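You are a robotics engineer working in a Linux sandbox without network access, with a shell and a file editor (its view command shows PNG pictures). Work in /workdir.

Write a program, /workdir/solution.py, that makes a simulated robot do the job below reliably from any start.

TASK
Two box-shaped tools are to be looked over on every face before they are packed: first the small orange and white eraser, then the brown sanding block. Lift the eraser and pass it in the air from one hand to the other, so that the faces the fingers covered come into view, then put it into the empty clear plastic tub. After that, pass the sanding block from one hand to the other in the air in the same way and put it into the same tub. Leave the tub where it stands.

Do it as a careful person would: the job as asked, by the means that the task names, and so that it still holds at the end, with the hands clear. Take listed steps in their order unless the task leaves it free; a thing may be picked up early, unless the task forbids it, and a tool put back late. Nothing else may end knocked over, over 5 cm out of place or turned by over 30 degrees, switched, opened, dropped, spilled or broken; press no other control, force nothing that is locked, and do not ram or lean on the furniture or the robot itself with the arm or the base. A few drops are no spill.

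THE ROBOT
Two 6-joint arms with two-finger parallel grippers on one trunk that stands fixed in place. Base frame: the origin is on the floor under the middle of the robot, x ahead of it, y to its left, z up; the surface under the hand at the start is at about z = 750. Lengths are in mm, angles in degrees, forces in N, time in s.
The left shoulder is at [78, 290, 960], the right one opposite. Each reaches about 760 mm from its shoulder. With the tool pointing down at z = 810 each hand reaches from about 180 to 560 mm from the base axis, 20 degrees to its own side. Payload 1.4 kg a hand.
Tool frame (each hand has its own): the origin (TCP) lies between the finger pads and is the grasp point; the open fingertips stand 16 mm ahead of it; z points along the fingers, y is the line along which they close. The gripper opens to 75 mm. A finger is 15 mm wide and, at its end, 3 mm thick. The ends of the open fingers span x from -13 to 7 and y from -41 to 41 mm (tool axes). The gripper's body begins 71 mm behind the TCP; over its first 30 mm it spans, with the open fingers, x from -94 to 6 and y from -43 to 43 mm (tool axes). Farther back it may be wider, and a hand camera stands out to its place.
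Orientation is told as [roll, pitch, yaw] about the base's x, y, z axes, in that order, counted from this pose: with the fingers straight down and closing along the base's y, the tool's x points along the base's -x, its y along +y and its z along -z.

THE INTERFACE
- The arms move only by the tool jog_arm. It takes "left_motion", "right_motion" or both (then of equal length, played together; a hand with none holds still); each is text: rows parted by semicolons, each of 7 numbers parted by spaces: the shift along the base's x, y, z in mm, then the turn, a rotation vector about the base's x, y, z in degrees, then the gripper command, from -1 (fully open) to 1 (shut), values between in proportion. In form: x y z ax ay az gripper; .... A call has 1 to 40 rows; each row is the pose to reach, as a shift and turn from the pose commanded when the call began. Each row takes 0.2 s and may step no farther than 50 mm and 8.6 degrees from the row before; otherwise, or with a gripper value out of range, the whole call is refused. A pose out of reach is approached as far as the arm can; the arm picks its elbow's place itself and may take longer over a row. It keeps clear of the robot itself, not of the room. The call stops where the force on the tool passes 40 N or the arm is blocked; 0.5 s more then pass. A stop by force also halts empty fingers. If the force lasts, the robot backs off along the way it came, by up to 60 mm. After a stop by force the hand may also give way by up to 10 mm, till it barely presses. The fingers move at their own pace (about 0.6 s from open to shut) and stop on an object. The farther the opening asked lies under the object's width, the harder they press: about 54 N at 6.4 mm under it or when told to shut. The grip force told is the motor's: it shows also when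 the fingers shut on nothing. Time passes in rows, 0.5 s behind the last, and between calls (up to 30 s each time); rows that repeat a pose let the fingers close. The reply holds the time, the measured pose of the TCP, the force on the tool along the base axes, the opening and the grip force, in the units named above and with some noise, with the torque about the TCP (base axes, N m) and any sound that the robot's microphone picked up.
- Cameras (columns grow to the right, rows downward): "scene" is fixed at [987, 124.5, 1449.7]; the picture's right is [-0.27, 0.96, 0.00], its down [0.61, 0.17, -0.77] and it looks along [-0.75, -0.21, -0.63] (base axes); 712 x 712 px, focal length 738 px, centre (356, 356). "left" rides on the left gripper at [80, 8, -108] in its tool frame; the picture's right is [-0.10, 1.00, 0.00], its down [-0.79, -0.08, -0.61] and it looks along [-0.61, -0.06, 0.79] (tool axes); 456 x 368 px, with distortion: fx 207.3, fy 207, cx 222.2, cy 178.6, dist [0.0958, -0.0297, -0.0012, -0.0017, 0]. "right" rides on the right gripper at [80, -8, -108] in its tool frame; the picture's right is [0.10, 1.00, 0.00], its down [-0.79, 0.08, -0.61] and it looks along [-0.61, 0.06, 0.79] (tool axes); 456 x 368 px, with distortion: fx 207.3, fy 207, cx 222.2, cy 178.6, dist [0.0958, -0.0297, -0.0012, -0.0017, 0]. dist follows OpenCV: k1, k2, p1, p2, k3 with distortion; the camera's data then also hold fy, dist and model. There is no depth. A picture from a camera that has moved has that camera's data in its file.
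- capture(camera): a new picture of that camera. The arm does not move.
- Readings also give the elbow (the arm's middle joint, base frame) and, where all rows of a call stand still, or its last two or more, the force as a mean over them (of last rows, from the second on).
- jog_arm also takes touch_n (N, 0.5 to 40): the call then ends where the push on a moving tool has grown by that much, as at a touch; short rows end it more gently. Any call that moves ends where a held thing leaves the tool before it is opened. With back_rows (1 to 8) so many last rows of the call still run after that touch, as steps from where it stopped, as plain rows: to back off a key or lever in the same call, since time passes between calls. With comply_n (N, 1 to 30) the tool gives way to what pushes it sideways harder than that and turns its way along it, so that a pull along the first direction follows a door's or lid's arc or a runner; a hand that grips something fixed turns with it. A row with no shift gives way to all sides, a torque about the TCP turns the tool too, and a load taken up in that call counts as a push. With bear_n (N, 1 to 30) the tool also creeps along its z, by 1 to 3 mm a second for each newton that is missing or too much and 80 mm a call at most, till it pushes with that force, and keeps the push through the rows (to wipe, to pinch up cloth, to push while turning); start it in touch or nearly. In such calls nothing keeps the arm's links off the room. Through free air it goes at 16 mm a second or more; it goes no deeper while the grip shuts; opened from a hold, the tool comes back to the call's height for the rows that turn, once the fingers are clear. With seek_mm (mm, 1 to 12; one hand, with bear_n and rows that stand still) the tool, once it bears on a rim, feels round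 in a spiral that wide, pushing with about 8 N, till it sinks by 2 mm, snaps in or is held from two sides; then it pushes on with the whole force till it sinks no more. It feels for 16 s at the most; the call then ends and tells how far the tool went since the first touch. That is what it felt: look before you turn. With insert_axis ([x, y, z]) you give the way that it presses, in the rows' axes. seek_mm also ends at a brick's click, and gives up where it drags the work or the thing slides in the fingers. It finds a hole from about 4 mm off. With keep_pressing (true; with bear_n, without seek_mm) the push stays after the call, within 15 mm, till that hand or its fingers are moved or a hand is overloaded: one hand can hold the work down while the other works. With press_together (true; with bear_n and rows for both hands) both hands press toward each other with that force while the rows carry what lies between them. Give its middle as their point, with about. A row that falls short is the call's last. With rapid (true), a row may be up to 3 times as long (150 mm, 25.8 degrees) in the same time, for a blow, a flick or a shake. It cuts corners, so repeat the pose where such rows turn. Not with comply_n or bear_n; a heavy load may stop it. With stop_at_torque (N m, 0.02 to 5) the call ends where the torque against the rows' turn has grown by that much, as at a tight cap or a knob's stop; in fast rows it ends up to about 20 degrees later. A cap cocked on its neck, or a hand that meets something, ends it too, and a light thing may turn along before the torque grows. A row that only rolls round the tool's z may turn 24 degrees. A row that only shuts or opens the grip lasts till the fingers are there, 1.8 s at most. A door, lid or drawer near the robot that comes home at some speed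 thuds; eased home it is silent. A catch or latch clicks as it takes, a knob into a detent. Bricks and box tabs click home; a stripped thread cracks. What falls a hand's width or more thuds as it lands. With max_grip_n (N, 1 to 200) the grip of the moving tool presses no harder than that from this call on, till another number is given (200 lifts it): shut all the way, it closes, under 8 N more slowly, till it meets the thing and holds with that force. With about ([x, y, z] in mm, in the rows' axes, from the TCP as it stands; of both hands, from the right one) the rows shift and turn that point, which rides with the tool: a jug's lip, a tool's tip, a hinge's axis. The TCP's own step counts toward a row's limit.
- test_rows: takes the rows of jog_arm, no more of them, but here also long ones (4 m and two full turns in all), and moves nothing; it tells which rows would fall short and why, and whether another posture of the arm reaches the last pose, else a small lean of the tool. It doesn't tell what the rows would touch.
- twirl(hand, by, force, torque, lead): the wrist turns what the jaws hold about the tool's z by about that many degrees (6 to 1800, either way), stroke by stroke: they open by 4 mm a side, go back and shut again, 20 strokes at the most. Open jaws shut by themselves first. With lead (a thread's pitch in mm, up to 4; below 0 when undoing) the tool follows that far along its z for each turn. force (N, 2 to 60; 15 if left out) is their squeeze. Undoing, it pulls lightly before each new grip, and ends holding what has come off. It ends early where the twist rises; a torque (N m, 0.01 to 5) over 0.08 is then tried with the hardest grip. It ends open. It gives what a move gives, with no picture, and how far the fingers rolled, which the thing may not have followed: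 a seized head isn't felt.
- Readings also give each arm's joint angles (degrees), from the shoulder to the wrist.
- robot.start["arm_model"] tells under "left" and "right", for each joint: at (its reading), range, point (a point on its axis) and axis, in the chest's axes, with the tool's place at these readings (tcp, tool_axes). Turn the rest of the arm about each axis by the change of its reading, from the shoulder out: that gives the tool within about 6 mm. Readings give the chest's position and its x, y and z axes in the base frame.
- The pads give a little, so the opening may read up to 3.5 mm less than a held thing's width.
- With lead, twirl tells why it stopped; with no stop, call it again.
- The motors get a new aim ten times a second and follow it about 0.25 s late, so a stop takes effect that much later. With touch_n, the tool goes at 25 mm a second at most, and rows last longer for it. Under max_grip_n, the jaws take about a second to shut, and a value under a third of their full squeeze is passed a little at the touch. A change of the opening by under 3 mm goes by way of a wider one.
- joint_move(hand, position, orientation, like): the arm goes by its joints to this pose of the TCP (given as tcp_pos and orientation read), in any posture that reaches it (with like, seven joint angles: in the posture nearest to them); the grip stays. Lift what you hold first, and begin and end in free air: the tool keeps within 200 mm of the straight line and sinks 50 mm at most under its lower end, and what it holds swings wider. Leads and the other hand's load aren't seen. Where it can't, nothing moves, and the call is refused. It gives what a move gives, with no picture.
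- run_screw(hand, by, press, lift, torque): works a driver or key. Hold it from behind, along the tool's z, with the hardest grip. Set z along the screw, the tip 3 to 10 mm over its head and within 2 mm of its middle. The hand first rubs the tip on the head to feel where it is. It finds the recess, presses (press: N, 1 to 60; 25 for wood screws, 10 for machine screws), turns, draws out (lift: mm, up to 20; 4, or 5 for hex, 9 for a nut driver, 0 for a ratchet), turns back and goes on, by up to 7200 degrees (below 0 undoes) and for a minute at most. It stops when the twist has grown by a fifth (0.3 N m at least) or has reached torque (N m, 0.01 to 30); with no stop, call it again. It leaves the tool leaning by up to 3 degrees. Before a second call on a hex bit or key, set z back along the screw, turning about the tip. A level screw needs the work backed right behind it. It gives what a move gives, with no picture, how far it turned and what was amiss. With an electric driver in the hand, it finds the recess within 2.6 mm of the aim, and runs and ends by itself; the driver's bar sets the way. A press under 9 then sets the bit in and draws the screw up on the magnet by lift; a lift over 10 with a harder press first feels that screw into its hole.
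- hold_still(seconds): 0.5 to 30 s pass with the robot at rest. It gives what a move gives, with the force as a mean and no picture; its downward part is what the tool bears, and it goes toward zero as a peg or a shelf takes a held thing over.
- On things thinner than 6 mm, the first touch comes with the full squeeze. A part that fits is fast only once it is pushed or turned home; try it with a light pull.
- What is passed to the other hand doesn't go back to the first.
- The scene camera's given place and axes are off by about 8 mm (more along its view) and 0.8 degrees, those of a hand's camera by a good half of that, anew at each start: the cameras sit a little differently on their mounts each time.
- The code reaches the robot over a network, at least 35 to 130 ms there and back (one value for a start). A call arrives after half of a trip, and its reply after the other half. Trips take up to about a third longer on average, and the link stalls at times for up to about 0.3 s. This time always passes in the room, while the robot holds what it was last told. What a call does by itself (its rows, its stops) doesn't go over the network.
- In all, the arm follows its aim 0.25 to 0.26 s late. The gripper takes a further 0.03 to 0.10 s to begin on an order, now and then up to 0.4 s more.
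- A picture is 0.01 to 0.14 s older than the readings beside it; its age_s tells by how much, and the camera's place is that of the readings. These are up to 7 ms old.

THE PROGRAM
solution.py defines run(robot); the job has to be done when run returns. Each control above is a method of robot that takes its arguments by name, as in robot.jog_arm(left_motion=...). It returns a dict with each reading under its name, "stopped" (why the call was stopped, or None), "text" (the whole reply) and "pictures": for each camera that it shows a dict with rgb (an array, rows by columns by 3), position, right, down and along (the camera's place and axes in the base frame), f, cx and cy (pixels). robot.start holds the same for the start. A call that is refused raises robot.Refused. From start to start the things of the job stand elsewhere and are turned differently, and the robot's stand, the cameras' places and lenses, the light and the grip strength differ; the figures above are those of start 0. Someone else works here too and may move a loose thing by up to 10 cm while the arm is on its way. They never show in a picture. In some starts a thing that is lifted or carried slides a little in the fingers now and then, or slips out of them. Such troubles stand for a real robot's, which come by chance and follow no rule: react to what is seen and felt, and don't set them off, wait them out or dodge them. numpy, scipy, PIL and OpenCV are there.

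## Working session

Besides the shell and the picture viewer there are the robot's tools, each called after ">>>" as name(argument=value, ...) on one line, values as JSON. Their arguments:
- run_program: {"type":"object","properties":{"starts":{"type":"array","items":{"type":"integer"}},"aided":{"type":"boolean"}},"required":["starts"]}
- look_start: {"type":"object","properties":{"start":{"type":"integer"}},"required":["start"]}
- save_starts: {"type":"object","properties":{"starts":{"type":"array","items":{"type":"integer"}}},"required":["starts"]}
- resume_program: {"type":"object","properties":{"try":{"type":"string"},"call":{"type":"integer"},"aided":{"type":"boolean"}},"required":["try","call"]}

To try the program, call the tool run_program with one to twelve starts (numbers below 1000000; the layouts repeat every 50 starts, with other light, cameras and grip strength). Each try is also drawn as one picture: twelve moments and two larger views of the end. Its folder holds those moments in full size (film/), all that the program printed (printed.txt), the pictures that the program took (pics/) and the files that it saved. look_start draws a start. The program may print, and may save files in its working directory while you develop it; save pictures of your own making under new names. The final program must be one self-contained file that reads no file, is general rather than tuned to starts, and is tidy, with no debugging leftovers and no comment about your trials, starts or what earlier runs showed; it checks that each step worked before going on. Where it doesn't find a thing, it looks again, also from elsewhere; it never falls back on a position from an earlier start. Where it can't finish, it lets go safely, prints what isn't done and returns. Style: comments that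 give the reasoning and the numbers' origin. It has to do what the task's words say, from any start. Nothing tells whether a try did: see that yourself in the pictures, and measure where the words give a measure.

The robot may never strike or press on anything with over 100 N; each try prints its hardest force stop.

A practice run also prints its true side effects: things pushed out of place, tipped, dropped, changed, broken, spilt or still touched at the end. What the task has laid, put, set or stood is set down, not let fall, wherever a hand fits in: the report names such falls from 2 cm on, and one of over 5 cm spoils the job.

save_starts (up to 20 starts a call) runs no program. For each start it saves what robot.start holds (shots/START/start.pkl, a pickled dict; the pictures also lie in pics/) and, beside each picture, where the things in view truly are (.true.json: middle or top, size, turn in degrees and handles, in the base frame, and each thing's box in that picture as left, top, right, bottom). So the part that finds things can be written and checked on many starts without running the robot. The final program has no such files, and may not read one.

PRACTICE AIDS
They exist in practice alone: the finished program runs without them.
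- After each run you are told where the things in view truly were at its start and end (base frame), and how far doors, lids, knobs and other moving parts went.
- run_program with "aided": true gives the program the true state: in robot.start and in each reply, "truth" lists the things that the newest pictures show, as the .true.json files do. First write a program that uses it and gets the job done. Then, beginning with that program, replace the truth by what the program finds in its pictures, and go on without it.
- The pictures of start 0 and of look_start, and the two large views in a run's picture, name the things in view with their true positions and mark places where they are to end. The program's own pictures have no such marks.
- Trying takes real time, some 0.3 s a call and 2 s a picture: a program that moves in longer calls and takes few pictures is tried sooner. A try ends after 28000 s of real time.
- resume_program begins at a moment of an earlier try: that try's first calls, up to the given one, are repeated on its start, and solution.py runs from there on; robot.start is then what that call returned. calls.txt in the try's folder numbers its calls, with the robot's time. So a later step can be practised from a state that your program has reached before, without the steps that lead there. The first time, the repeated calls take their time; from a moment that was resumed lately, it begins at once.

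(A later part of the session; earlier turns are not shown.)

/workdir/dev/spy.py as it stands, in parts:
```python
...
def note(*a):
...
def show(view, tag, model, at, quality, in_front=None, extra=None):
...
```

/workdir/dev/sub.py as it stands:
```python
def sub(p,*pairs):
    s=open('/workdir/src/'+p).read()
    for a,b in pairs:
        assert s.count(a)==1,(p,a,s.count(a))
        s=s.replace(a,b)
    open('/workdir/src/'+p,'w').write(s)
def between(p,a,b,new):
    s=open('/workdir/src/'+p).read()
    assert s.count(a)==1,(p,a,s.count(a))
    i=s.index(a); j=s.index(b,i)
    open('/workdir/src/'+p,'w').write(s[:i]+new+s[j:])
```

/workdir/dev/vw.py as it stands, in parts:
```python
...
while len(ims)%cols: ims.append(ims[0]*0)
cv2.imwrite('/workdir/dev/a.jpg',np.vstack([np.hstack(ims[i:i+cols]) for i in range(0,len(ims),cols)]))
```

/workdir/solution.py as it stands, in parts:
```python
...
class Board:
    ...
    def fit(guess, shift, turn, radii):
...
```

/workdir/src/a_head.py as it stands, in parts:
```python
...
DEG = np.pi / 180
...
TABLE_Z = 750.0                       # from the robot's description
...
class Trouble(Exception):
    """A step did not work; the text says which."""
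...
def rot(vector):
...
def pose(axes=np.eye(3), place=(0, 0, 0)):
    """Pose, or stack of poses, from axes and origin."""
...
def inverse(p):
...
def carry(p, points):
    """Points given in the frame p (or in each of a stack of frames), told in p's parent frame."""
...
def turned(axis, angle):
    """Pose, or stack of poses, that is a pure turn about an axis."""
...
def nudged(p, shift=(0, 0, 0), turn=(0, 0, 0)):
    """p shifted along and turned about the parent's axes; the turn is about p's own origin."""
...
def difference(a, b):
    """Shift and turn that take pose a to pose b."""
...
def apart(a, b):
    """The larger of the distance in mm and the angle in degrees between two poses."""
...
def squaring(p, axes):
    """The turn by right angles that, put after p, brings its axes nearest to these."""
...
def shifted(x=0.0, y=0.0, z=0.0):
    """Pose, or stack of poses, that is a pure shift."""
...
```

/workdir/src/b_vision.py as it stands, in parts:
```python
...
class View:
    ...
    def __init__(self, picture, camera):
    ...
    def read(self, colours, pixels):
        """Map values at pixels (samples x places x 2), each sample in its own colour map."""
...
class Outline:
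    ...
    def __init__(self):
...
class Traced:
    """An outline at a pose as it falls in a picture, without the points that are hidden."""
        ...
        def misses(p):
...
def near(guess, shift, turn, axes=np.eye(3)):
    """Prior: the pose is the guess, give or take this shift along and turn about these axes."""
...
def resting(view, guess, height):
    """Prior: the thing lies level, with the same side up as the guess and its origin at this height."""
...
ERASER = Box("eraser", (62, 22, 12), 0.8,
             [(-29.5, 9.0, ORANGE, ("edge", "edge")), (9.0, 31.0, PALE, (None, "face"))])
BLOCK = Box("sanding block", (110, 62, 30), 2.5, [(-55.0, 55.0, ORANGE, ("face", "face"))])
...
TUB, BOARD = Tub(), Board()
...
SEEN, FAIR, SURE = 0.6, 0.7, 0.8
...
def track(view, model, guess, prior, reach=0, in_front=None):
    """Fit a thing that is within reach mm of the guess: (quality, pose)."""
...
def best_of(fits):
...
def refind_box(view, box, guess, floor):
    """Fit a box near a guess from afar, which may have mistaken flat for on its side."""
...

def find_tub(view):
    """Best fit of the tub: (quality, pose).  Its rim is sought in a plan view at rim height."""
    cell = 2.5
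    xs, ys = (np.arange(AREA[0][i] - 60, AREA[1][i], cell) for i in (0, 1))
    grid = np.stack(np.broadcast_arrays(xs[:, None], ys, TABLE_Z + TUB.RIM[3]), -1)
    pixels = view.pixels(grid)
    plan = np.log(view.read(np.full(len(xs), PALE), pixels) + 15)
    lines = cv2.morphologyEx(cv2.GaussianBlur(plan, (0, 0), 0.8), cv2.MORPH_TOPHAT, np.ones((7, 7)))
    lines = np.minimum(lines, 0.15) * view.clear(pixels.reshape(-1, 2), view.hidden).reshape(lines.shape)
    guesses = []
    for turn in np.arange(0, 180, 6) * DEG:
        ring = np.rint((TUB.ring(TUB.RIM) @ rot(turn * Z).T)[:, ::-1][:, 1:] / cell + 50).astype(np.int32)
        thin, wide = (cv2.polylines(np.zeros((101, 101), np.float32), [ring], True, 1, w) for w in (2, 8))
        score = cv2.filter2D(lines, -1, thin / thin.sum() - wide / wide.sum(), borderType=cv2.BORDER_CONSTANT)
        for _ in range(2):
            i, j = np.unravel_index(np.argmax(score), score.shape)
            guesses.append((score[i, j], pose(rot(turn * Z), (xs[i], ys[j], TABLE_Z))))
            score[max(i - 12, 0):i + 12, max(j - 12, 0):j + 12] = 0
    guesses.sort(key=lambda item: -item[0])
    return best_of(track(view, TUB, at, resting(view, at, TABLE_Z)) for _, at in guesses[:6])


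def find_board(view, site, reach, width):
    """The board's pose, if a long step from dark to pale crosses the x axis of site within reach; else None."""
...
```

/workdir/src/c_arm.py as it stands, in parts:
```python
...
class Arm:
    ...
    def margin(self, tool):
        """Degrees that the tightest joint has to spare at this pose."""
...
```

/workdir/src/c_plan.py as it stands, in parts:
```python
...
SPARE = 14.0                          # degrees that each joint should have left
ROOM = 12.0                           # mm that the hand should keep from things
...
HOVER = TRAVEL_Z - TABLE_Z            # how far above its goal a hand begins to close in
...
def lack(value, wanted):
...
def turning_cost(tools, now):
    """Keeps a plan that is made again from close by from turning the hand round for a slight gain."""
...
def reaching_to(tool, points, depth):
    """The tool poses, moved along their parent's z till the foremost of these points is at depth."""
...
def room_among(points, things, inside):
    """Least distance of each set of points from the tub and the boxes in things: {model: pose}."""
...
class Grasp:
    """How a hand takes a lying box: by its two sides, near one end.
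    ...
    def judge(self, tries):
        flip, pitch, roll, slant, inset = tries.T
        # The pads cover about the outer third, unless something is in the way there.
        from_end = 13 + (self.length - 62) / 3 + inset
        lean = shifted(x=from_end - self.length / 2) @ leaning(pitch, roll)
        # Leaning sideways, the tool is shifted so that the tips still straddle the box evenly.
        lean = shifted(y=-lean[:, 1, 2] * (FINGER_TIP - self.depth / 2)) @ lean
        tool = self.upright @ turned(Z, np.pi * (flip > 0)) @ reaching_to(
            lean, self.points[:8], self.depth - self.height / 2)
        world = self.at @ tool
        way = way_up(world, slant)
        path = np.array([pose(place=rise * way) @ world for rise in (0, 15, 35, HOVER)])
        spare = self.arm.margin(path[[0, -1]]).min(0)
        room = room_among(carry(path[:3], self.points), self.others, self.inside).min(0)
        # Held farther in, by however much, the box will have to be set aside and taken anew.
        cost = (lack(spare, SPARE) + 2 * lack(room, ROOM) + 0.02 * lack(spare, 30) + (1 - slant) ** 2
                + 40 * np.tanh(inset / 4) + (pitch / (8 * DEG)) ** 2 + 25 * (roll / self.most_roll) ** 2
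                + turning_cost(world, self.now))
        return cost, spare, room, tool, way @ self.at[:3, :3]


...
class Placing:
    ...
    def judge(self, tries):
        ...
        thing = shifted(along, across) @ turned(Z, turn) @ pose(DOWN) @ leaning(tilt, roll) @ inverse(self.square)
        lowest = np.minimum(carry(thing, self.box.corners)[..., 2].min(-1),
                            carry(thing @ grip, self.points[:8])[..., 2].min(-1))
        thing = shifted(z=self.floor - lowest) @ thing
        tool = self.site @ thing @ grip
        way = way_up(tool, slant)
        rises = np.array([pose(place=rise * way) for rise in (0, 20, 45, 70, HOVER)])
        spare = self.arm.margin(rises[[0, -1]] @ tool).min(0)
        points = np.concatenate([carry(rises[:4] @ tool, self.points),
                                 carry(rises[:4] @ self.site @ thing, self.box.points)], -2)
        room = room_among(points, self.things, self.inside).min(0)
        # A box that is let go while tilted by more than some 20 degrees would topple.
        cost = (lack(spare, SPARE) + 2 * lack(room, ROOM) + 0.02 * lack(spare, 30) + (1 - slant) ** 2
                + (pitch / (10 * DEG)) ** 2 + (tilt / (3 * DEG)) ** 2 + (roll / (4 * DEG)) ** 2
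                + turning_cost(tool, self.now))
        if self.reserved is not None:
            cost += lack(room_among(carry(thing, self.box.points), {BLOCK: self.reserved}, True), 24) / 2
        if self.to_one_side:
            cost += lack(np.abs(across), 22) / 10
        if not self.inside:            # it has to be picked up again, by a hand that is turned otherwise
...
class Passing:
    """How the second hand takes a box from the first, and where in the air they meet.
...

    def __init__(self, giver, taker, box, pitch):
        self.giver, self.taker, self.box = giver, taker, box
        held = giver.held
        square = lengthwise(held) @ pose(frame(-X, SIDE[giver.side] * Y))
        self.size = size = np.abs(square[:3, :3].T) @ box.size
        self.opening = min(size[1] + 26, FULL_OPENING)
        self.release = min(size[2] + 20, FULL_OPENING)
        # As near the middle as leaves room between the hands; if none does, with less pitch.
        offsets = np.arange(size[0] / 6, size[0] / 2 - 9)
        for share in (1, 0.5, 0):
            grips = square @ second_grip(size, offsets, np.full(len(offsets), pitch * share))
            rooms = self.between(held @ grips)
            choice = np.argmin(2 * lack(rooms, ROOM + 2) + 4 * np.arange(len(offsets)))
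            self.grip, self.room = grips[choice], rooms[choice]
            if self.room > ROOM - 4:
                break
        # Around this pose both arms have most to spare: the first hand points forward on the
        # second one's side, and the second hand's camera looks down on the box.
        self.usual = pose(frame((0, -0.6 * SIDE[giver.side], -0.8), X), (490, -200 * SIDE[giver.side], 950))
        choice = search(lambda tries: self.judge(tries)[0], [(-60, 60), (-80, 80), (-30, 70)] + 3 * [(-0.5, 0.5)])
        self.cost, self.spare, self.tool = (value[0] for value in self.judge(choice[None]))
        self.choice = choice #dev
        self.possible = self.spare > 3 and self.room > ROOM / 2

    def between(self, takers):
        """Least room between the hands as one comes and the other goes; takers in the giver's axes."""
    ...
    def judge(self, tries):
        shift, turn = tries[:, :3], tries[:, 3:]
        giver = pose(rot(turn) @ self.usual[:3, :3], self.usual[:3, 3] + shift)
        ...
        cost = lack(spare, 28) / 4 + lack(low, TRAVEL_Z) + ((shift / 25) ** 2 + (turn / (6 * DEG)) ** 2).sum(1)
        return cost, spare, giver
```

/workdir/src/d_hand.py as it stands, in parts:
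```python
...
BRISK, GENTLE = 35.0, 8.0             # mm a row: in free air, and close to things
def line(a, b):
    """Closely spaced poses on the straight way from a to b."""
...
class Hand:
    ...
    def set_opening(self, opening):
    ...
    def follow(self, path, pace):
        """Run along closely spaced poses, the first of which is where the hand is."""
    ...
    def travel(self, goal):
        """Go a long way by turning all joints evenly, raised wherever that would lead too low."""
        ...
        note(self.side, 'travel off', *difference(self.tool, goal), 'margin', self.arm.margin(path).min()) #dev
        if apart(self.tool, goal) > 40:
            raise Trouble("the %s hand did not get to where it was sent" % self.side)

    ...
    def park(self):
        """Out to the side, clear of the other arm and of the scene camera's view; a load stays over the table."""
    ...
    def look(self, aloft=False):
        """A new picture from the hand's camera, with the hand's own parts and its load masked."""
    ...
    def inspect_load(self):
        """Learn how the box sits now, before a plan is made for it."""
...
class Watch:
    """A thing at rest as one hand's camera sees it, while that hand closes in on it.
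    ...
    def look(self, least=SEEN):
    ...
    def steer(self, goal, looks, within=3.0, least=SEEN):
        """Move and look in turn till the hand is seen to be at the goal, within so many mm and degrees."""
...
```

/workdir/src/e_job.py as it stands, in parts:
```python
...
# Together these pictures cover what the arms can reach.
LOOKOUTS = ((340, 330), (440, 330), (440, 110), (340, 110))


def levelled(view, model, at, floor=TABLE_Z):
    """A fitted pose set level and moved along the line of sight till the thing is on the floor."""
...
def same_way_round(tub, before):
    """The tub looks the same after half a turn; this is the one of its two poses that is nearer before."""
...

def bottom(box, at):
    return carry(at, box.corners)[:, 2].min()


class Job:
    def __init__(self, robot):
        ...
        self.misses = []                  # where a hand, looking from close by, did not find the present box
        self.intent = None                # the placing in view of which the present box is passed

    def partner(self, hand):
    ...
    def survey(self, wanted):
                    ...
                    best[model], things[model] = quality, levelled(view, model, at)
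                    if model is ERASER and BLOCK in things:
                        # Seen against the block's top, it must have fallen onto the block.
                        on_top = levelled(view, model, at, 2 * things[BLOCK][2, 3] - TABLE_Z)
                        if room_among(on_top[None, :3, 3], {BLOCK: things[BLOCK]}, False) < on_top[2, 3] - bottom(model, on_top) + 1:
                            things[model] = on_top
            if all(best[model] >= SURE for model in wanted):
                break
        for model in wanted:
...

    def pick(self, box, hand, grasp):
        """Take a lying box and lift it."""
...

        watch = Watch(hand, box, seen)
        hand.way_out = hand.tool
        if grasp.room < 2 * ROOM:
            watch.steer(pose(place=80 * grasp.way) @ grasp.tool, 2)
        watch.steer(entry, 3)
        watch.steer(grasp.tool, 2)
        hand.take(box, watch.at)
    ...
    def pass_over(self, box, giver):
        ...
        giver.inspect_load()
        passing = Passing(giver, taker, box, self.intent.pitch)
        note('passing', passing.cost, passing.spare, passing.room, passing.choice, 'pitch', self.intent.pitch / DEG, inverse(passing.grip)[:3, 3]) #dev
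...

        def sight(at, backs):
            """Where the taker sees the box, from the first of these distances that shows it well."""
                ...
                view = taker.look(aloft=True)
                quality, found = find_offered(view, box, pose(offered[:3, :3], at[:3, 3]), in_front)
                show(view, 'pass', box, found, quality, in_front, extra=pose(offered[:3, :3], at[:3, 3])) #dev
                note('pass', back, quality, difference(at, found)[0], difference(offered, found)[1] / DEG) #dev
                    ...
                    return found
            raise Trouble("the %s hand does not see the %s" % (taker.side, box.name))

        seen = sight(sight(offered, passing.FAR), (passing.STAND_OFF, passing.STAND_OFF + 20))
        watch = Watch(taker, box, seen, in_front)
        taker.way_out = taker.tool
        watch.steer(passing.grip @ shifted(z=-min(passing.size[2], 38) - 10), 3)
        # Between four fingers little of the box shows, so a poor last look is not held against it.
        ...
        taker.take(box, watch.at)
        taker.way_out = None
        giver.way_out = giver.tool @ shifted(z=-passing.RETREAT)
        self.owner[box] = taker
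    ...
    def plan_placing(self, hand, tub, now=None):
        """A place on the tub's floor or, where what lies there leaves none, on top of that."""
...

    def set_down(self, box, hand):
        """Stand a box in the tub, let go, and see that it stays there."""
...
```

```bash
cd /workdir/dev; cat > ed.py <<'EOF'
exec(open('/workdir/dev/sub.py').read())
sub('b_vision.py',
('''def find_tub(view):
    """Best fit of the tub: (quality, pose).  Its rim is sought in a plan view at rim height."""
''','''def find_tub(view, guess=None, reach=60):
    """Best fit of the tub, anywhere or within reach of a guess: (quality, pose).

    Its rim is first sought in a plan view at rim height."""
    def allowed(places):
        return guess is None or np.linalg.norm(places[..., :2] - guess[:2, 3], axis=-1) < reach

'''),
('''borderType=cv2.BORDER_CONSTANT)
        for _ in range(2):''','''borderType=cv2.BORDER_CONSTANT)
        score *= allowed(grid)
        for _ in range(2):'''),
('''    return best_of(track(view, TUB, at, resting(view, at, TABLE_Z)) for _, at in guesses[:6])
''','''    fits = [track(view, TUB, at, resting(view, at, TABLE_Z)) for _, at in guesses[:6]]
    if guess is not None:
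        fits.append(track(view, TUB, guess, resting(view, guess, TABLE_Z), reach / 2))
    return best_of(fit for fit in fits if allowed(fit[1][:3, 3]))
'''))
sub('c_plan.py',
('''        tool = self.upright @ turned(Z, np.pi * (flip > 0)) @ reaching_to(
            lean, self.points[:8], self.depth - self.height / 2)
''','''        lean = reaching_to(lean, self.points[:8], self.depth - self.height / 2)
        tool = self.upright @ turned(Z, np.pi * (flip > 0)) @ lean
'''),
('''        room = room_among(carry(path[:3], self.points), self.others, self.inside).min(0)
''','''        # The fingers' slanting backs come close to the table when the tool leans their way.
        heel = self.height / 2 - carry(lean, self.points[self.points[:, 2] < -40])[..., 2].max(-1)
        room = np.minimum(room_among(carry(path[:3], self.points), self.others, self.inside).min(0), heel - 6)
'''),
('''        points = np.concatenate([carry(rises[:4] @ tool, self.points),
                                 carry(rises[:4] @ self.site @ thing, self.box.points)], -2)
        room = room_among(points, self.things, self.inside).min(0)
''','''        rooms = np.array([room_among(carry(rises[:4] @ at, points), self.things, self.inside).min(0)
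                          for at, points in ((tool, self.points), (self.site @ thing, self.box.points))])
        room = rooms.min(0)
'''),
('''        cost = (lack(spare, SPARE) + 2 * lack(room, ROOM) + 0.02 * lack(spare, 30) + (1 - slant) ** 2
                + (pitch / (10 * DEG)) ** 2 + (tilt / (3 * DEG)) ** 2 + (roll / (4 * DEG)) ** 2
                + turning_cost(tool, self.now))
''','''        cost = (lack(spare, SPARE) + 2 * lack(room, ROOM) + 0.02 * lack(spare, 30)
                + 0.05 * lack(rooms, 2 * ROOM).sum(0) + (1 - slant) ** 2 + turning_cost(tool, self.now)
                + (pitch / (10 * DEG)) ** 2 + (tilt / (3 * DEG)) ** 2 + (roll / (4 * DEG)) ** 2)
'''),
('''    def __init__(self, giver, taker, box, pitch):
        self.giver, self.taker, self.box = giver, taker, box
''','''    def __init__(self, giver, taker, box, pitch, avoid=()):
        self.giver, self.taker, self.box, self.avoid = giver, taker, box, avoid
'''),
('''        return cost, spare, giver
''','''        for place in self.avoid:
            cost += lack(np.linalg.norm(giver[:, :3, 3] - place, axis=1), 70) / 20
        return cost, spare, giver
'''))
sub('d_hand.py',
('''        if apart(self.tool, goal) > 40:
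''','''        # In free air the hand ends within 20 mm of its goal; farther off, it presses on something.
        if apart(self.tool, goal) > 28:
            self.follow(line(self.tool, nudged(self.tool, difference(goal, self.tool)[0])), BRISK)
'''))
between('e_job.py','    def pick(self, box, hand, grasp):','        watch = Watch(hand, box, seen)\n','''    def sight_box(self, hand, box, others):
        """Where a hand that is over a box sees it and the things near it: (pose, others)."""
        at, view = self.things[box], hand.look()
        quality, seen = refind_box(view, box, at, bottom(box, at))
        show(view, 'hover', box, seen, quality, extra=at) #dev
        note('hover', quality, difference(at, seen)[0], difference(at, seen)[1] / DEG) #dev
        if quality < SEEN:
            self.misses.append(at[:2, 3])
            raise Trouble("the %s is not where it was seen" % box.name)
        # The things near by seem to be off as the box does; tub and board are looked at if they show.
        error = seen @ squaring(seen, at[:3, :3]) @ inverse(at)
        others = {model: error @ p for model, p in others.items()}
        if BOARD in others:
            board = find_board(view, others[BOARD] @ shifted(y=at[1, 3]), 40, 200)
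            note('nearboard', None if board is None else (inverse(others[BOARD]) @ board)[:3, 3]) #dev
            others[BOARD] = others[BOARD] if board is None else board
        quality, tub = track(view, TUB, others[TUB], near(others[TUB], 8, 4 * DEG), 15)
        show(view, 'neartub', TUB, tub, quality) #dev
        note('neartub', quality, difference(others[TUB], tub)[0]) #dev
        if quality > SURE:
            others[TUB] = tub
        return seen, others

    def pick(self, box, hand, grasp):
        """Take a lying box and lift it."""
        self.partner(hand).park()
        others = grasp.others
        for looks in itertools.count():
            above = grasp.at @ pose(place=HOVER * grasp.way) @ grasp.tool
            settled = looks == MOST_LOOKS or (looks and similar_posture(hand.tool, above))
            hand.set_opening(grasp.opening)
            hand.travel(above)
            if settled:
                break
            grasp = Grasp(hand.arm, box, *self.sight_box(hand, box, others), hand.tool)
            note('grasp', hand.side, grasp.cost, grasp.spare, grasp.room, grasp.choice[1:3] / DEG, grasp.choice[3:]) #dev
            if not grasp.possible:
                raise Trouble("the %s hand cannot get at the %s" % (hand.side, box.name))

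''')
sub('e_job.py',
('''        watch = Watch(hand, box, seen)
''','''        watch = Watch(hand, box, grasp.at)
'''),
('''        watch.steer(entry, 3)
''','''        watch.steer(pose(place=(grasp.depth + 10) * grasp.way) @ grasp.tool, 3)
'''),
('''LOOKOUTS = ((340, 330), (440, 330), (440, 110), (340, 110))
''','''LOOKOUTS = ((340, 330), (440, 330), (440, 110), (340, 110))
MOST_LOOKS = 3                        # from above a thing, each followed by a new plan
'''),
('''def bottom(box, at):
''','''def similar_posture(a, b):
    """Whether the arm's readings err about alike at these two tool poses, so that one look serves both."""
    return np.linalg.norm(difference(a, b)[1]) < 30 * DEG


def bottom(box, at):
'''),
('''        self.intent = None ''','''        self.blind_spots = []             # where in the air the second hand did not see it
        self.intent = None '''),
('''Passing(giver, taker, box, self.intent.pitch)''','''Passing(giver, taker, box, self.intent.pitch, self.blind_spots[-2:])'''),
('''        def sight(at, backs):''','''        def sight(at, reach, backs):'''),
('''pose(offered[:3, :3], at[:3, 3]), in_front)
''','''pose(offered[:3, :3], at[:3, 3]), reach, in_front)
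'''),
('''            raise Trouble("the %s hand does not see the %s" % (taker.side, box.name))

        seen = sight(sight(offered, passing.FAR), (passing.STAND_OFF, passing.STAND_OFF + 20))
''','''            raise Trouble("the %s hand does not see the %s" % (taker.side, box.name))

        # Should this fail, the next pass is made against another background.
        self.blind_spots.append(passing.tool[:3, 3])
        seen = sight(sight(offered, 65, passing.FAR), 30, (passing.STAND_OFF, passing.STAND_OFF + 20))
'''),
('''        taker.way_out = None
        giver.way_out''','''        taker.way_out, self.blind_spots = None, []
        giver.way_out'''))
between('e_job.py','    def set_down(self, box, hand):','        hand.way_out = hand.tool\n        watch.steer(over(TUB','''    def sight_tub(self, hand):
        """Where a hand that is over the tub sees it; if its load hides much of it, from a step aside."""
        tub, view = self.things[TUB], hand.look()

        def shown_after(step):
            return Traced(view, TUB, nudged(tub, -step)).share_shown

        steps = [length * rot(angle * DEG * Z) @ X for length in (70, 120) for angle in range(0, 360, 30)]
        steps = [step for step in steps if hand.arm.margin(nudged(hand.tool, step)) > 6]
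        if steps and shown_after(np.zeros(3)) < 0.55:
            hand.travel(nudged(hand.tool, max(steps, key=shown_after)))
            view = hand.look()
        quality, seen = find_tub(view, tub)
        show(view, 'tub', TUB, seen, quality, extra=tub) #dev
        if quality < FAIR:
            raise Trouble("the tub is not where it was seen")
        note('tub', quality, difference(tub, seen)[0], difference(tub, same_way_round(seen, tub))[1] / DEG, 'shown', shown_after(np.zeros(3))) #dev
        return same_way_round(seen, tub)

    def set_down(self, box, hand):
        """Stand a box in the tub, let go, and see that it stays there."""
        def over(rise):
            return pose(place=rise * placing.way) @ placing.thing @ inverse(hand.held)

        self.partner(hand).park()
        hand.inspect_load()
        placing = self.plan_placing(hand, self.things[TUB])
        for looks in itertools.count():
            settled = looks == MOST_LOOKS or (looks and similar_posture(hand.tool, placing.site @ over(HOVER)))
            hand.travel(placing.site @ over(HOVER))
            if settled:
                break
            placing = self.plan_placing(hand, self.sight_tub(hand), hand.tool)

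        watch = Watch(hand, TUB, placing.site)
''')
sub('e_job.py',
('''                    if model is ERASER and BLOCK in things:
                        # Seen against the block's top, it must have fallen onto the block.
                        on_top = levelled(view, model, at, 2 * things[BLOCK][2, 3] - TABLE_Z)
                        if room_among(on_top[None, :3, 3], {BLOCK: things[BLOCK]}, False) < on_top[2, 3] - bottom(model, on_top) + 1:
                            things[model] = on_top
''','''                    if model is ERASER and BLOCK in things:
                        # Seen against the block's top, it must have fallen onto the block.
                        on_top = levelled(view, model, at, 2 * things[BLOCK][2, 3] - TABLE_Z)
                        foot = np.append(on_top[:2, 3], bottom(ERASER, on_top))
                        if room_among(foot[None], {BLOCK: things[BLOCK]}, False) < 1:
                            things[model] = on_top
'''))
EOF
python3 ed.py; cd ..; ./build.sh dev/spy.py; grep -n 'AREA\[0\]\[i\] - 60' src/b_vision.py; sed -n '/def pass_over/,/def plan_placing/p' src/e_job.py | head -20
```

```text
620:    xs, ys = (np.arange(AREA[0][i] - 60, AREA[1][i], cell) for i in (0, 1))
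    def pass_over(self, box, giver):
        """Hold a box out in the air and have the other hand take it."""
        taker = self.partner(giver)
        giver.inspect_load()
        passing = Passing(giver, taker, box, self.intent.pitch, self.blind_spots[-2:])
        note('passing', passing.cost, passing.spare, passing.room, passing.choice, 'pitch', self.intent.pitch / DEG, inverse(passing.grip)[:3, 3]) #dev
        if not passing.possible:
            self.put_aside(giver)
            raise Misfit("the %s could not be passed as it was held" % box.name)
        taker.park()
        giver.travel(passing.tool)
        giver.look()
        taker.set_opening(passing.opening)
        offered = giver.tool @ giver.held
        in_front = [carry(inverse(giver.held), piece) for piece in gripper_pieces(giver.opening)]

        def sight(at, reach, backs):
            """Where the taker sees the box, from the first of these distances that shows it well."""
            for back in backs:
                taker.travel(at @ passing.grip @ shifted(z=-back))
```

>>> run_program(starts=[17,7,10,20,12,30,35,11], aided=true)

```text
start 17: the program ran to its end; ended at 197 s after 123 calls; force stops 0; side effects: none; picture: runs/018_start17/film.png
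truly, at the start (base frame, mm): eraser middle [405.0, -273.0, 756.0], turned 158.0 degrees; scrap tub middle [482.0, 134.0, 785.0], turned 1.0 degrees; sanding block middle [465.0, 294.0, 765.0], turned -125.0 degrees
truly, at the end (base frame, mm): eraser middle [488.0, 107.0, 765.0], turned 4.0 degrees; scrap tub middle [482.0, 134.0, 785.0], turned 1.0 degrees; sanding block middle [460.0, 142.0, 785.0], turned 3.0 degrees; wooden box lid middle [700.0, -476.0, 819.0], turned to -0.0 degrees (shut 0.0, open 100.0); foam offcut middle [679.0, 301.0, 819.0], turned 96.0 degrees
truly, parts that move: wooden box lid turns from 0 (shut) to 100 (open) degrees: -0 at the start, -0 to -0 on the way, -0 at the end
Done: the eraser was passed from hand to hand and is in the tub.
Done: the sanding block was passed from hand to hand and is in the tub.

start 7: the program ran to its end; ended at 220 s after 139 calls; force stops 0; side effects: none; picture: runs/018_start7/film.png
truly, at the start (base frame, mm): eraser middle [477.0, -78.0, 756.0], turned 2.0 degrees; scrap tub middle [490.0, 84.0, 785.0], turned 64.0 degrees; sanding block middle [408.0, 300.0, 765.0], turned 132.0 degrees; foam offcut middle [729.0, 301.0, 819.0], turned 96.0 degrees
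truly, at the end (base frame, mm): eraser middle [503.0, 43.0, 765.0], turned -114.0 degrees; scrap tub middle [490.0, 84.0, 785.0], turned 64.0 degrees; sanding block middle [479.0, 89.0, 785.0], turned 48.0 degrees
truly, parts that move: wooden box lid turns from 0 (shut) to 100 (open) degrees: -0 at the start, -0 to -0 on the way, -0 at the end
The tub is not where the right hand last saw it.
Done: the eraser was passed from hand to hand and is in the tub.
Done: the sanding block was passed from hand to hand and is in the tub.

start 10: the program ran to its end; ended at 287 s after 152 calls; force stops 0; side effects: none; picture: runs/018_start10/film.png
truly, at the start (base frame, mm): eraser middle [460.0, -233.0, 756.0], turned -178.0 degrees; scrap tub middle [547.0, -27.0, 785.0], turned -111.0 degrees; sanding block middle [523.0, 321.0, 765.0], turned -12.0 degrees
truly, at the end (base frame, mm): eraser middle [568.0, -56.0, 765.0], turned -125.0 degrees; scrap tub middle [547.0, -27.0, 785.0], turned -111.0 degrees; sanding block middle [529.0, -36.0, 785.0], turned -121.0 degrees
truly, parts that move: wooden box lid turns from 0 (shut) to 100 (open) degrees: -0 at the start, -0 to -0 on the way, -0 at the end
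The eraser is not where the right hand last saw it.
The tub is not where the right hand last saw it.
The sanding block has shifted in the right hand.
Done: the eraser was passed from hand to hand and is in the tub.
Done: the sanding block was passed from hand to hand and is in the tub.

start 20: the program ran to its end; ended at 231 s after 137 calls; force stops 0; side effects: none; picture: runs/018_start20/film.png
truly, at the start (base frame, mm): eraser middle [424.0, -310.0, 756.0], turned 165.0 degrees; scrap tub middle [514.0, -98.0, 785.0], turned 36.0 degrees; sanding block middle [482.0, 195.0, 765.0], turned 29.0 degrees
truly, at the end (base frame, mm): eraser middle [509.0, -148.0, 765.0], turned 35.0 degrees; scrap tub middle [514.0, -98.0, 785.0], turned 36.0 degrees; sanding block middle [503.0, -88.0, 785.0], turned -147.0 degrees
truly, parts that move: wooden box lid turns from 0 (shut) to 100 (open) degrees: -0 at the start, -0 to -0 on the way, -0 at the end
The sanding block is not where the left hand last saw it.
The sanding block has shifted in the right hand.
The sanding block has shifted in the right hand.
Done: the eraser was passed from hand to hand and is in the tub.
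Done: the sanding block was passed from hand to hand and is in the tub.

start 12: the program ran to its end; ended at 210 s after 132 calls; force stops 0; side effects: none; picture: runs/018_start12/film.png
truly, at the start (base frame, mm): eraser middle [430.0, -215.0, 756.0], turned -64.0 degrees; scrap tub middle [540.0, 29.0, 785.0], turned 173.0 degrees; sanding block middle [454.0, 273.0, 765.0], turned 92.0 degrees
truly, at the end (base frame, mm): eraser middle [499.0, 2.0, 765.0], turned 177.0 degrees; scrap tub middle [540.0, 29.0, 785.0], turned 173.0 degrees; sanding block middle [532.0, 29.0, 785.0], turned -179.0 degrees
truly, parts that move: wooden box lid turns from 0 (shut) to 100 (open) degrees: -0 at the start, -0 to -0 on the way, -0 at the end
The eraser has shifted in the left hand.
Done: the eraser was passed from hand to hand and is in the tub.
Done: the sanding block was passed from hand to hand and is in the tub.

start 30: the program ran to its end; ended at 296 s after 176 calls; force stops 0; side effects: none; picture: runs/018_start30/film.png
truly, at the start (base frame, mm): eraser middle [358.0, -115.0, 756.0], turned 165.0 degrees; scrap tub middle [430.0, 88.0, 785.0], turned -157.0 degrees; sanding block middle [422.0, 280.0, 765.0], turned -82.0 degrees
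truly, at the end (base frame, mm): eraser middle [417.0, 52.0, 765.0], turned -157.0 degrees; scrap tub middle [430.0, 88.0, 785.0], turned -157.0 degrees; sanding block middle [426.0, 96.0, 785.0], turned 23.0 degrees; wooden box lid middle [700.0, -476.0, 819.0], turned to -0.0 degrees (shut 0.0, open 100.0); foam offcut middle [679.0, 301.0, 819.0], turned 96.0 degrees
truly, parts that move: wooden box lid turns from 0 (shut) to 100 (open) degrees: -0 at the start, -0 to -0 on the way, -0 at the end
The right hand was stopped: stopped in row 11 (right hand): the held thing left the tool; the commanded pose is now the measured one.
The eraser is not where the left hand last saw it.
The sanding block has shifted in the left hand.
Done: the eraser was passed from hand to hand and is in the tub.
Done: the sanding block was passed from hand to hand and is in the tub.

start 35: the program ran to its end; ended at 217 s after 132 calls; force stops 0; side effects: none; picture: runs/018_start35/film.png
truly, at the start (base frame, mm): eraser middle [510.0, -288.0, 756.0], turned 115.0 degrees; scrap tub middle [458.0, -66.0, 785.0], turned 5.0 degrees; sanding block middle [424.0, 110.0, 765.0], turned 26.0 degrees
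truly, at the end (base frame, mm): eraser middle [437.0, -96.0, 765.0], turned 8.0 degrees; scrap tub middle [458.0, -66.0, 785.0], turned 5.0 degrees; sanding block middle [457.0, -52.0, 785.0], turned -176.0 degrees
truly, parts that move: wooden box lid turns from 0 (shut) to 100 (open) degrees: -0 at the start, -0 to -0 on the way, -0 at the end
The eraser has shifted in the left hand.
The sanding block has shifted in the left hand.
The sanding block has shifted in the right hand.
Done: the eraser was passed from hand to hand and is in the tub.
Done: the sanding block was passed from hand to hand and is in the tub.

start 11: the program ran to its end; ended at 258 s after 149 calls; force stops 0; side effects: none; picture: runs/018_start11/film.png
truly, at the start (base frame, mm): eraser middle [564.0, -348.0, 756.0], turned 91.0 degrees; scrap tub middle [502.0, -32.0, 785.0], turned -54.0 degrees; sanding block middle [579.0, 228.0, 765.0], turned 52.0 degrees
truly, at the end (base frame, mm): eraser middle [467.0, -33.0, 765.0], turned 125.0 degrees; scrap tub middle [502.0, -32.0, 785.0], turned -54.0 degrees; sanding block middle [518.0, -34.0, 785.0], turned -51.0 degrees
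truly, parts that move: wooden box lid turns from 0 (shut) to 100 (open) degrees: -0 at the start, -0 to -0 on the way, -0 at the end
The sanding block is not where it was seen.
The sanding block is not where it was seen.
Done: the eraser was passed from hand to hand and is in the tub.
Done: the sanding block was passed from hand to hand and is in the tub.
```

```bash
cd /workdir/runs; for s in 7 10 20 12 30 35 11; do echo "== $s"; grep -v '    go\|  steer\|travel off' 018_start$s/notes.txt | grep -B3 TROUBLE | cut -c1-170; done
```

```text
== 7
[105] tub 0.82 [30.6 10.3  8.3] [-2.4 -2.6  5.4] shown 0.70
[105] placing 20.36 14.05 15.73 [-4.   7.8] [-17.7  -1.1  -9.7   0.3] 0.44 floor 4.00
[109] watch tub 0.56 [ 5.7 -1.1 -0.5] [-0.6 -2.3 -0.2]
[109] TROUBLE the tub is not where the right hand last saw it
== 10
[6] neartub 0.88 [ 4.3 -0.8  6.6]
[6] grasp right 0.48 28.06 50.25 [-4.9  0. ] [1. 0.]
[10] watch eraser 0.24 [ 3.6 12.3 12.9] [ 0.9  1.3 -1.9]
[10] TROUBLE the eraser is not where the right hand last saw it
--
[111] tub 0.76 [-12.9  10.9   0.2] [ 1.1 -1.7  4.5] shown 0.74
[111] placing 11.65 17.79 17.92 [-1.5  7.9] [-15.    6.1  -6.7   1.8] 0.47 floor 4.00
[115] watch tub 0.53 [ 5.7 -6.6 -1.4] [-0.7  1.5 -0.5]
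[115] TROUBLE the tub is not where the right hand last saw it
--
[124] tub 0.77 [-14.6   7.9   0.3] [ 0.1 -1.7  5.1] shown 0.55
[124] placing 20.90 14.41 17.50 [-3.4  9.7] [-15.5   4.4 -10.2   4.7] 0.55 floor 4.00
[127] load right 0.99 [33.5  0.   2.4] [-0.  14.3 -0. ] op 29.20
[127] TROUBLE the sanding block has shifted in the right hand
== 20
[69] neartub 0.00 [0. 0. 0.]
[69] grasp left 2.13 25.35 54.75 [-9.9  1.2] [1. 0.]
[71] watch sanding block 0.09 [ 1.6  7.1 -0.5] [ 0.1 -0.2 -1.3]
[71] TROUBLE the sanding block is not where the left hand last saw it
--
[101] closed right 28.90 [31.2 -0.   1. ]
[106] placing 1.45 25.67 20.98 [4.8 0.9] [-4.2 15.2 -2.  -0.2] 0.71 floor 4.00
[108] load right 0.85 [28.4  0.  10.2] [-0.  12.1  0. ] op 28.90
[108] TROUBLE the sanding block has shifted in the right hand
--
[113] tub 0.85 [-4.5  4.6  1.8] [ 3.4  0.7 -0.8] shown 0.93
[113] placing 11.25 16.62 20.32 [-1.2  2.6] [-0.6  5.4 -7.6  2.8] 1.00 floor 4.00
[117] load right 0.89 [28.2  0.  14.1] [0.  6.3 0. ] op 28.90
[117] TROUBLE the sanding block has shifted in the right hand
== 12
[48] load left 0.74 [16.  -0.   5.3] [ 0.  18.5  0. ] op 10.60
[48] placing 28.10 23.29 11.54 [11.1 26.1] [-178.4    3.5   -1.5   13. ] 0.82 floor 4.00
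[50] load left 0.74 [12.7 -0.   7.5] [0.  7.6 0. ] op 10.60
[50] TROUBLE the eraser has shifted in the left hand
== 30
[18] watch eraser 0.99 [-0.   0.8 -0.8] [-0.5 -1.1  0.1]
[22] closed right 20.90 [19.4 -0.  10.3]
[25] passing 52.14 15.05 13.30 [ -9.7 -16.4  28.4  -0.   -0.1   0.3] pitch -6.85 [14.3  0.   7.1]
[26] TROUBLE the right hand was stopped: stopped in row 11 (right hand): the held thing left the tool; the commanded pose is now the measured one
--
[57] pass 120.00 0.97 [  5.6  -5.3 -34.3] [-1.8  6.8  0.8]
[59] pass 75.00 0.89 [  6.7 -19.2  -2.4] [ 0.9 -0.3  3.2]
[63] watch eraser 0.46 [ 5.4  6.8 -0. ] [ 2.3 -0.3 -1.5]
[63] TROUBLE the eraser is not where the left hand last saw it
--
[126] closed left 61.10 [26.1  0.   8.1]
[129] passing 38.10 18.73 12.99 [ 3.   3.  36.4  0.2 -0.2 -0.3] pitch -24.25 [26.5 -0.  -0.5]
[131] load left 0.81 [33.4  0.  11.3] [-0.  -4.7 -0. ] op 61.10
[131] TROUBLE the sanding block has shifted in the left hand
== 35
[50] closed left 10.80 [23.8 -0.   2.6]
[55] placing 35.82 20.72 11.30 [-26.2 -25.9] [-0.4 -2.1 -2.5 12.2] 0.64 floor 4.00
[57] load left 1.00 [23.2  0.   8.4] [ 0.  12.6  0. ] op 10.70
[57] TROUBLE the eraser has shifted in the left hand
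--
[86] closed left 61.50 [27.4  0.   4.8]
[89] passing 55.03 15.28 15.33 [-7.  -5.8 36.4  0.1 -0.2 -0.3] pitch -10.86 [19.9 -0.   6.4]
[91] load left 0.95 [38.3  0.   7.4] [-0.   3.9 -0. ] op 61.10
[91] TROUBLE the sanding block has shifted in the left hand
--
[106] closed right 29.20 [20.8 -0.   4.6]
[111] placing 5.38 28.87 17.93 [ 7.5 11.5] [ -1.8 -21.4  -1.8  -5.6] 0.80 floor 4.00
[113] load right 0.87 [19.2  0.   9.6] [ 0.   5.1 -0. ] op 29.10
[113] TROUBLE the sanding block has shifted in the right hand
== 11
[59] survey sanding block 1.00 (array([577.6, 200.9, 765. ]), 2)
[59] grasps [('left', np.float64(11.5), 20, 43), ('right', np.float64(3505.5), -43, 7)]
[62] hover 0.56 [-5.5 19.2  2.8] [ 5.5 -2.6  2.8]
[62] TROUBLE the sanding block is not where it was seen
--
[65] survey sanding block 1.00 (array([577.6, 200.9, 765. ]), 2)
[65] grasps [('left', np.float64(11.6), 21, 44), ('right', np.float64(3508.7), -43, 7)]
[67] hover 0.60 [-4.6 17.6  1.1] [ 4.8 -4.5  1.4]
[67] TROUBLE the sanding block is not where it was seen
```

```bash
cd /workdir/dev; python3 t_chain.py '018*' | tail -40
```

```text
018_start10 103 tub sandin q 0.80 shown 0.40 true [116. -86. 148.] err [-57. 170.   1.] low 1
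018_start10 107 tub sandin q 0.92 shown 0.53 true [ 55. 150. 153.] err [11.  7.  5.] low 4
018_start10 111 tub sandin q 0.76 shown 0.63 true [-81. 128. 136.] err [4. 2. 6.] low 6
018_start10 124 tub sandin q 0.77 shown 0.45 true [-77. 127. 155.] err [ 9. -1.  5.] low 6
018_start10 134 tub sandin q 0.76 shown 0.50 true [-86. 127. 160.] err [16. -3.  5.] low 6
018_start10 137 watch sandin q 0.87 shown 0.26 true [-34.  32. 130.] err [ 9. -4.  3.] low 2
018_start10 141 watch sandin q 0.97 shown 0.30 true [-38.  26. 131.] err [12. -5.  3.] low 3
018_start10 145 watch sandin q 0.84 shown 0.43 true [-24.  19.  70.] err [ 8. -3.  2.] low 0
018_start12 59 watch eraser q 0.94 shown 0.64 true [42. 22. 44.] err [-6. -0. -2.] low -6
018_start12 106 tub sandin q 0.86 shown 0.54 true [144. -26. 137.] err [-7.  1. -5.] low -9
018_start12 111 watch sandin q 0.90 shown 0.33 true [ 38.   1. 128.] err [-9.  0. -3.] low -5
018_start17 106 tub sandin q 0.83 shown 0.62 true [-147.   38.  127.] err [ 6. -4. -4.] low -4
018_start17 111 watch sandin q 0.81 shown 0.29 true [-43.  -1. 150.] err [ 10.  -4. -14.] low -15
018_start17 113 watch sandin q 0.80 shown 0.28 true [-45.  -7. 151.] err [ 12.  -4. -15.] low -16
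018_start17 116 watch sandin q 0.86 shown 0.35 true [-30.  -1.  90.] err [ 9. -2. -2.] low -2
/018_start7 50 tub eraser q 1.00 shown 0.62 true [  1.  15. 122.] err [7. 3. 7.] low 10
/018_start7 52 tub eraser q 0.89 shown 0.72 true [-48. -10. 120.] err [-5.  3.  8.] low 11
/018_start7 54 watch eraser q 0.92 shown 0.71 true [-37. -14.  95.] err [-5.  2.  9.] low 12
/018_start7 56 watch eraser q 0.92 shown 0.63 true [-32. -22.  33.] err [-5.  1.  8.] low 11
/018_start7 109 watch sandin q 0.56 shown 0.20 true [-16.  21. 135.] err [-10.  -7.  -3.] low -3
/018_start7 122 watch sandin q 0.63 shown 0.21 true [-16.  20. 132.] err [-10.  -2.   0.] low 1
/018_start7 124 watch sandin q 0.63 shown 0.21 true [-16.  15. 131.] err [-13.  -2.   1.] low 1
/018_start7 128 watch sandin q 0.66 shown 0.21 true [-16.  12. 127.] err [-13.  -2.   1.] low 2
/018_start7 131 watch sandin q 0.71 shown 0.39 true [ 2. 12. 69.] err [-9. -4.  1.] low 3
('eraser', 'tub') 9 median abs [2.2, 1.4, 2.7, 1.8] 90% [5.7, 2.7, 7.2, 10.6]
('eraser', 'watch') 20 median abs [1.4, 1.0, 1.8, 1.7] 90% [5.0, 1.9, 3.6, 6.4]
('sanding block', 'tub') 14 median abs [3.7, 1.4, 4.4, 4.1] 90% [14.4, 5.9, 5.8, 6.2]
('sanding block', 'watch') 26 median abs [4.3, 1.6, 2.3, 2.7] 90% [11.9, 4.3, 4.5, 5.6]
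```

```bash
cd /workdir/dev; cat > pick.py <<'EOF'
import sys,glob,cv2,numpy as np
# pick.py cols scale run:call:tag ...
cols,sc=int(sys.argv[1]),float(sys.argv[2]); ims=[]
for a in sys.argv[3:]:
    run,calls,tag=a.split(':')
    for c in calls.split(','):
        for f in sorted(glob.glob('/workdir/runs/%s/v*_%03d_%s.jpg'%(run,int(c),tag))):
            im=cv2.resize(cv2.imread(f),(int(912*sc),int(736*sc)),interpolation=cv2.INTER_AREA)
            cv2.putText(im,run,(8,im.shape[0]-8),0,0.6,(0,255,255),1); ims.append(im)
while len(ims)%cols: ims.append(ims[0]*0)
cv2.imwrite('/workdir/dev/a.jpg',np.vstack([np.hstack(ims[i:i+cols]) for i in range(0,len(ims),cols)]))
EOF
python3 pick.py 3 0.7 018_start10:103,107,111,134:tub 018_start10:141:watch 018_start17:106:tub 018_start17:111:watch 018_start7:105:tub 018_start7:109:watch
```

```text
(no output)
```

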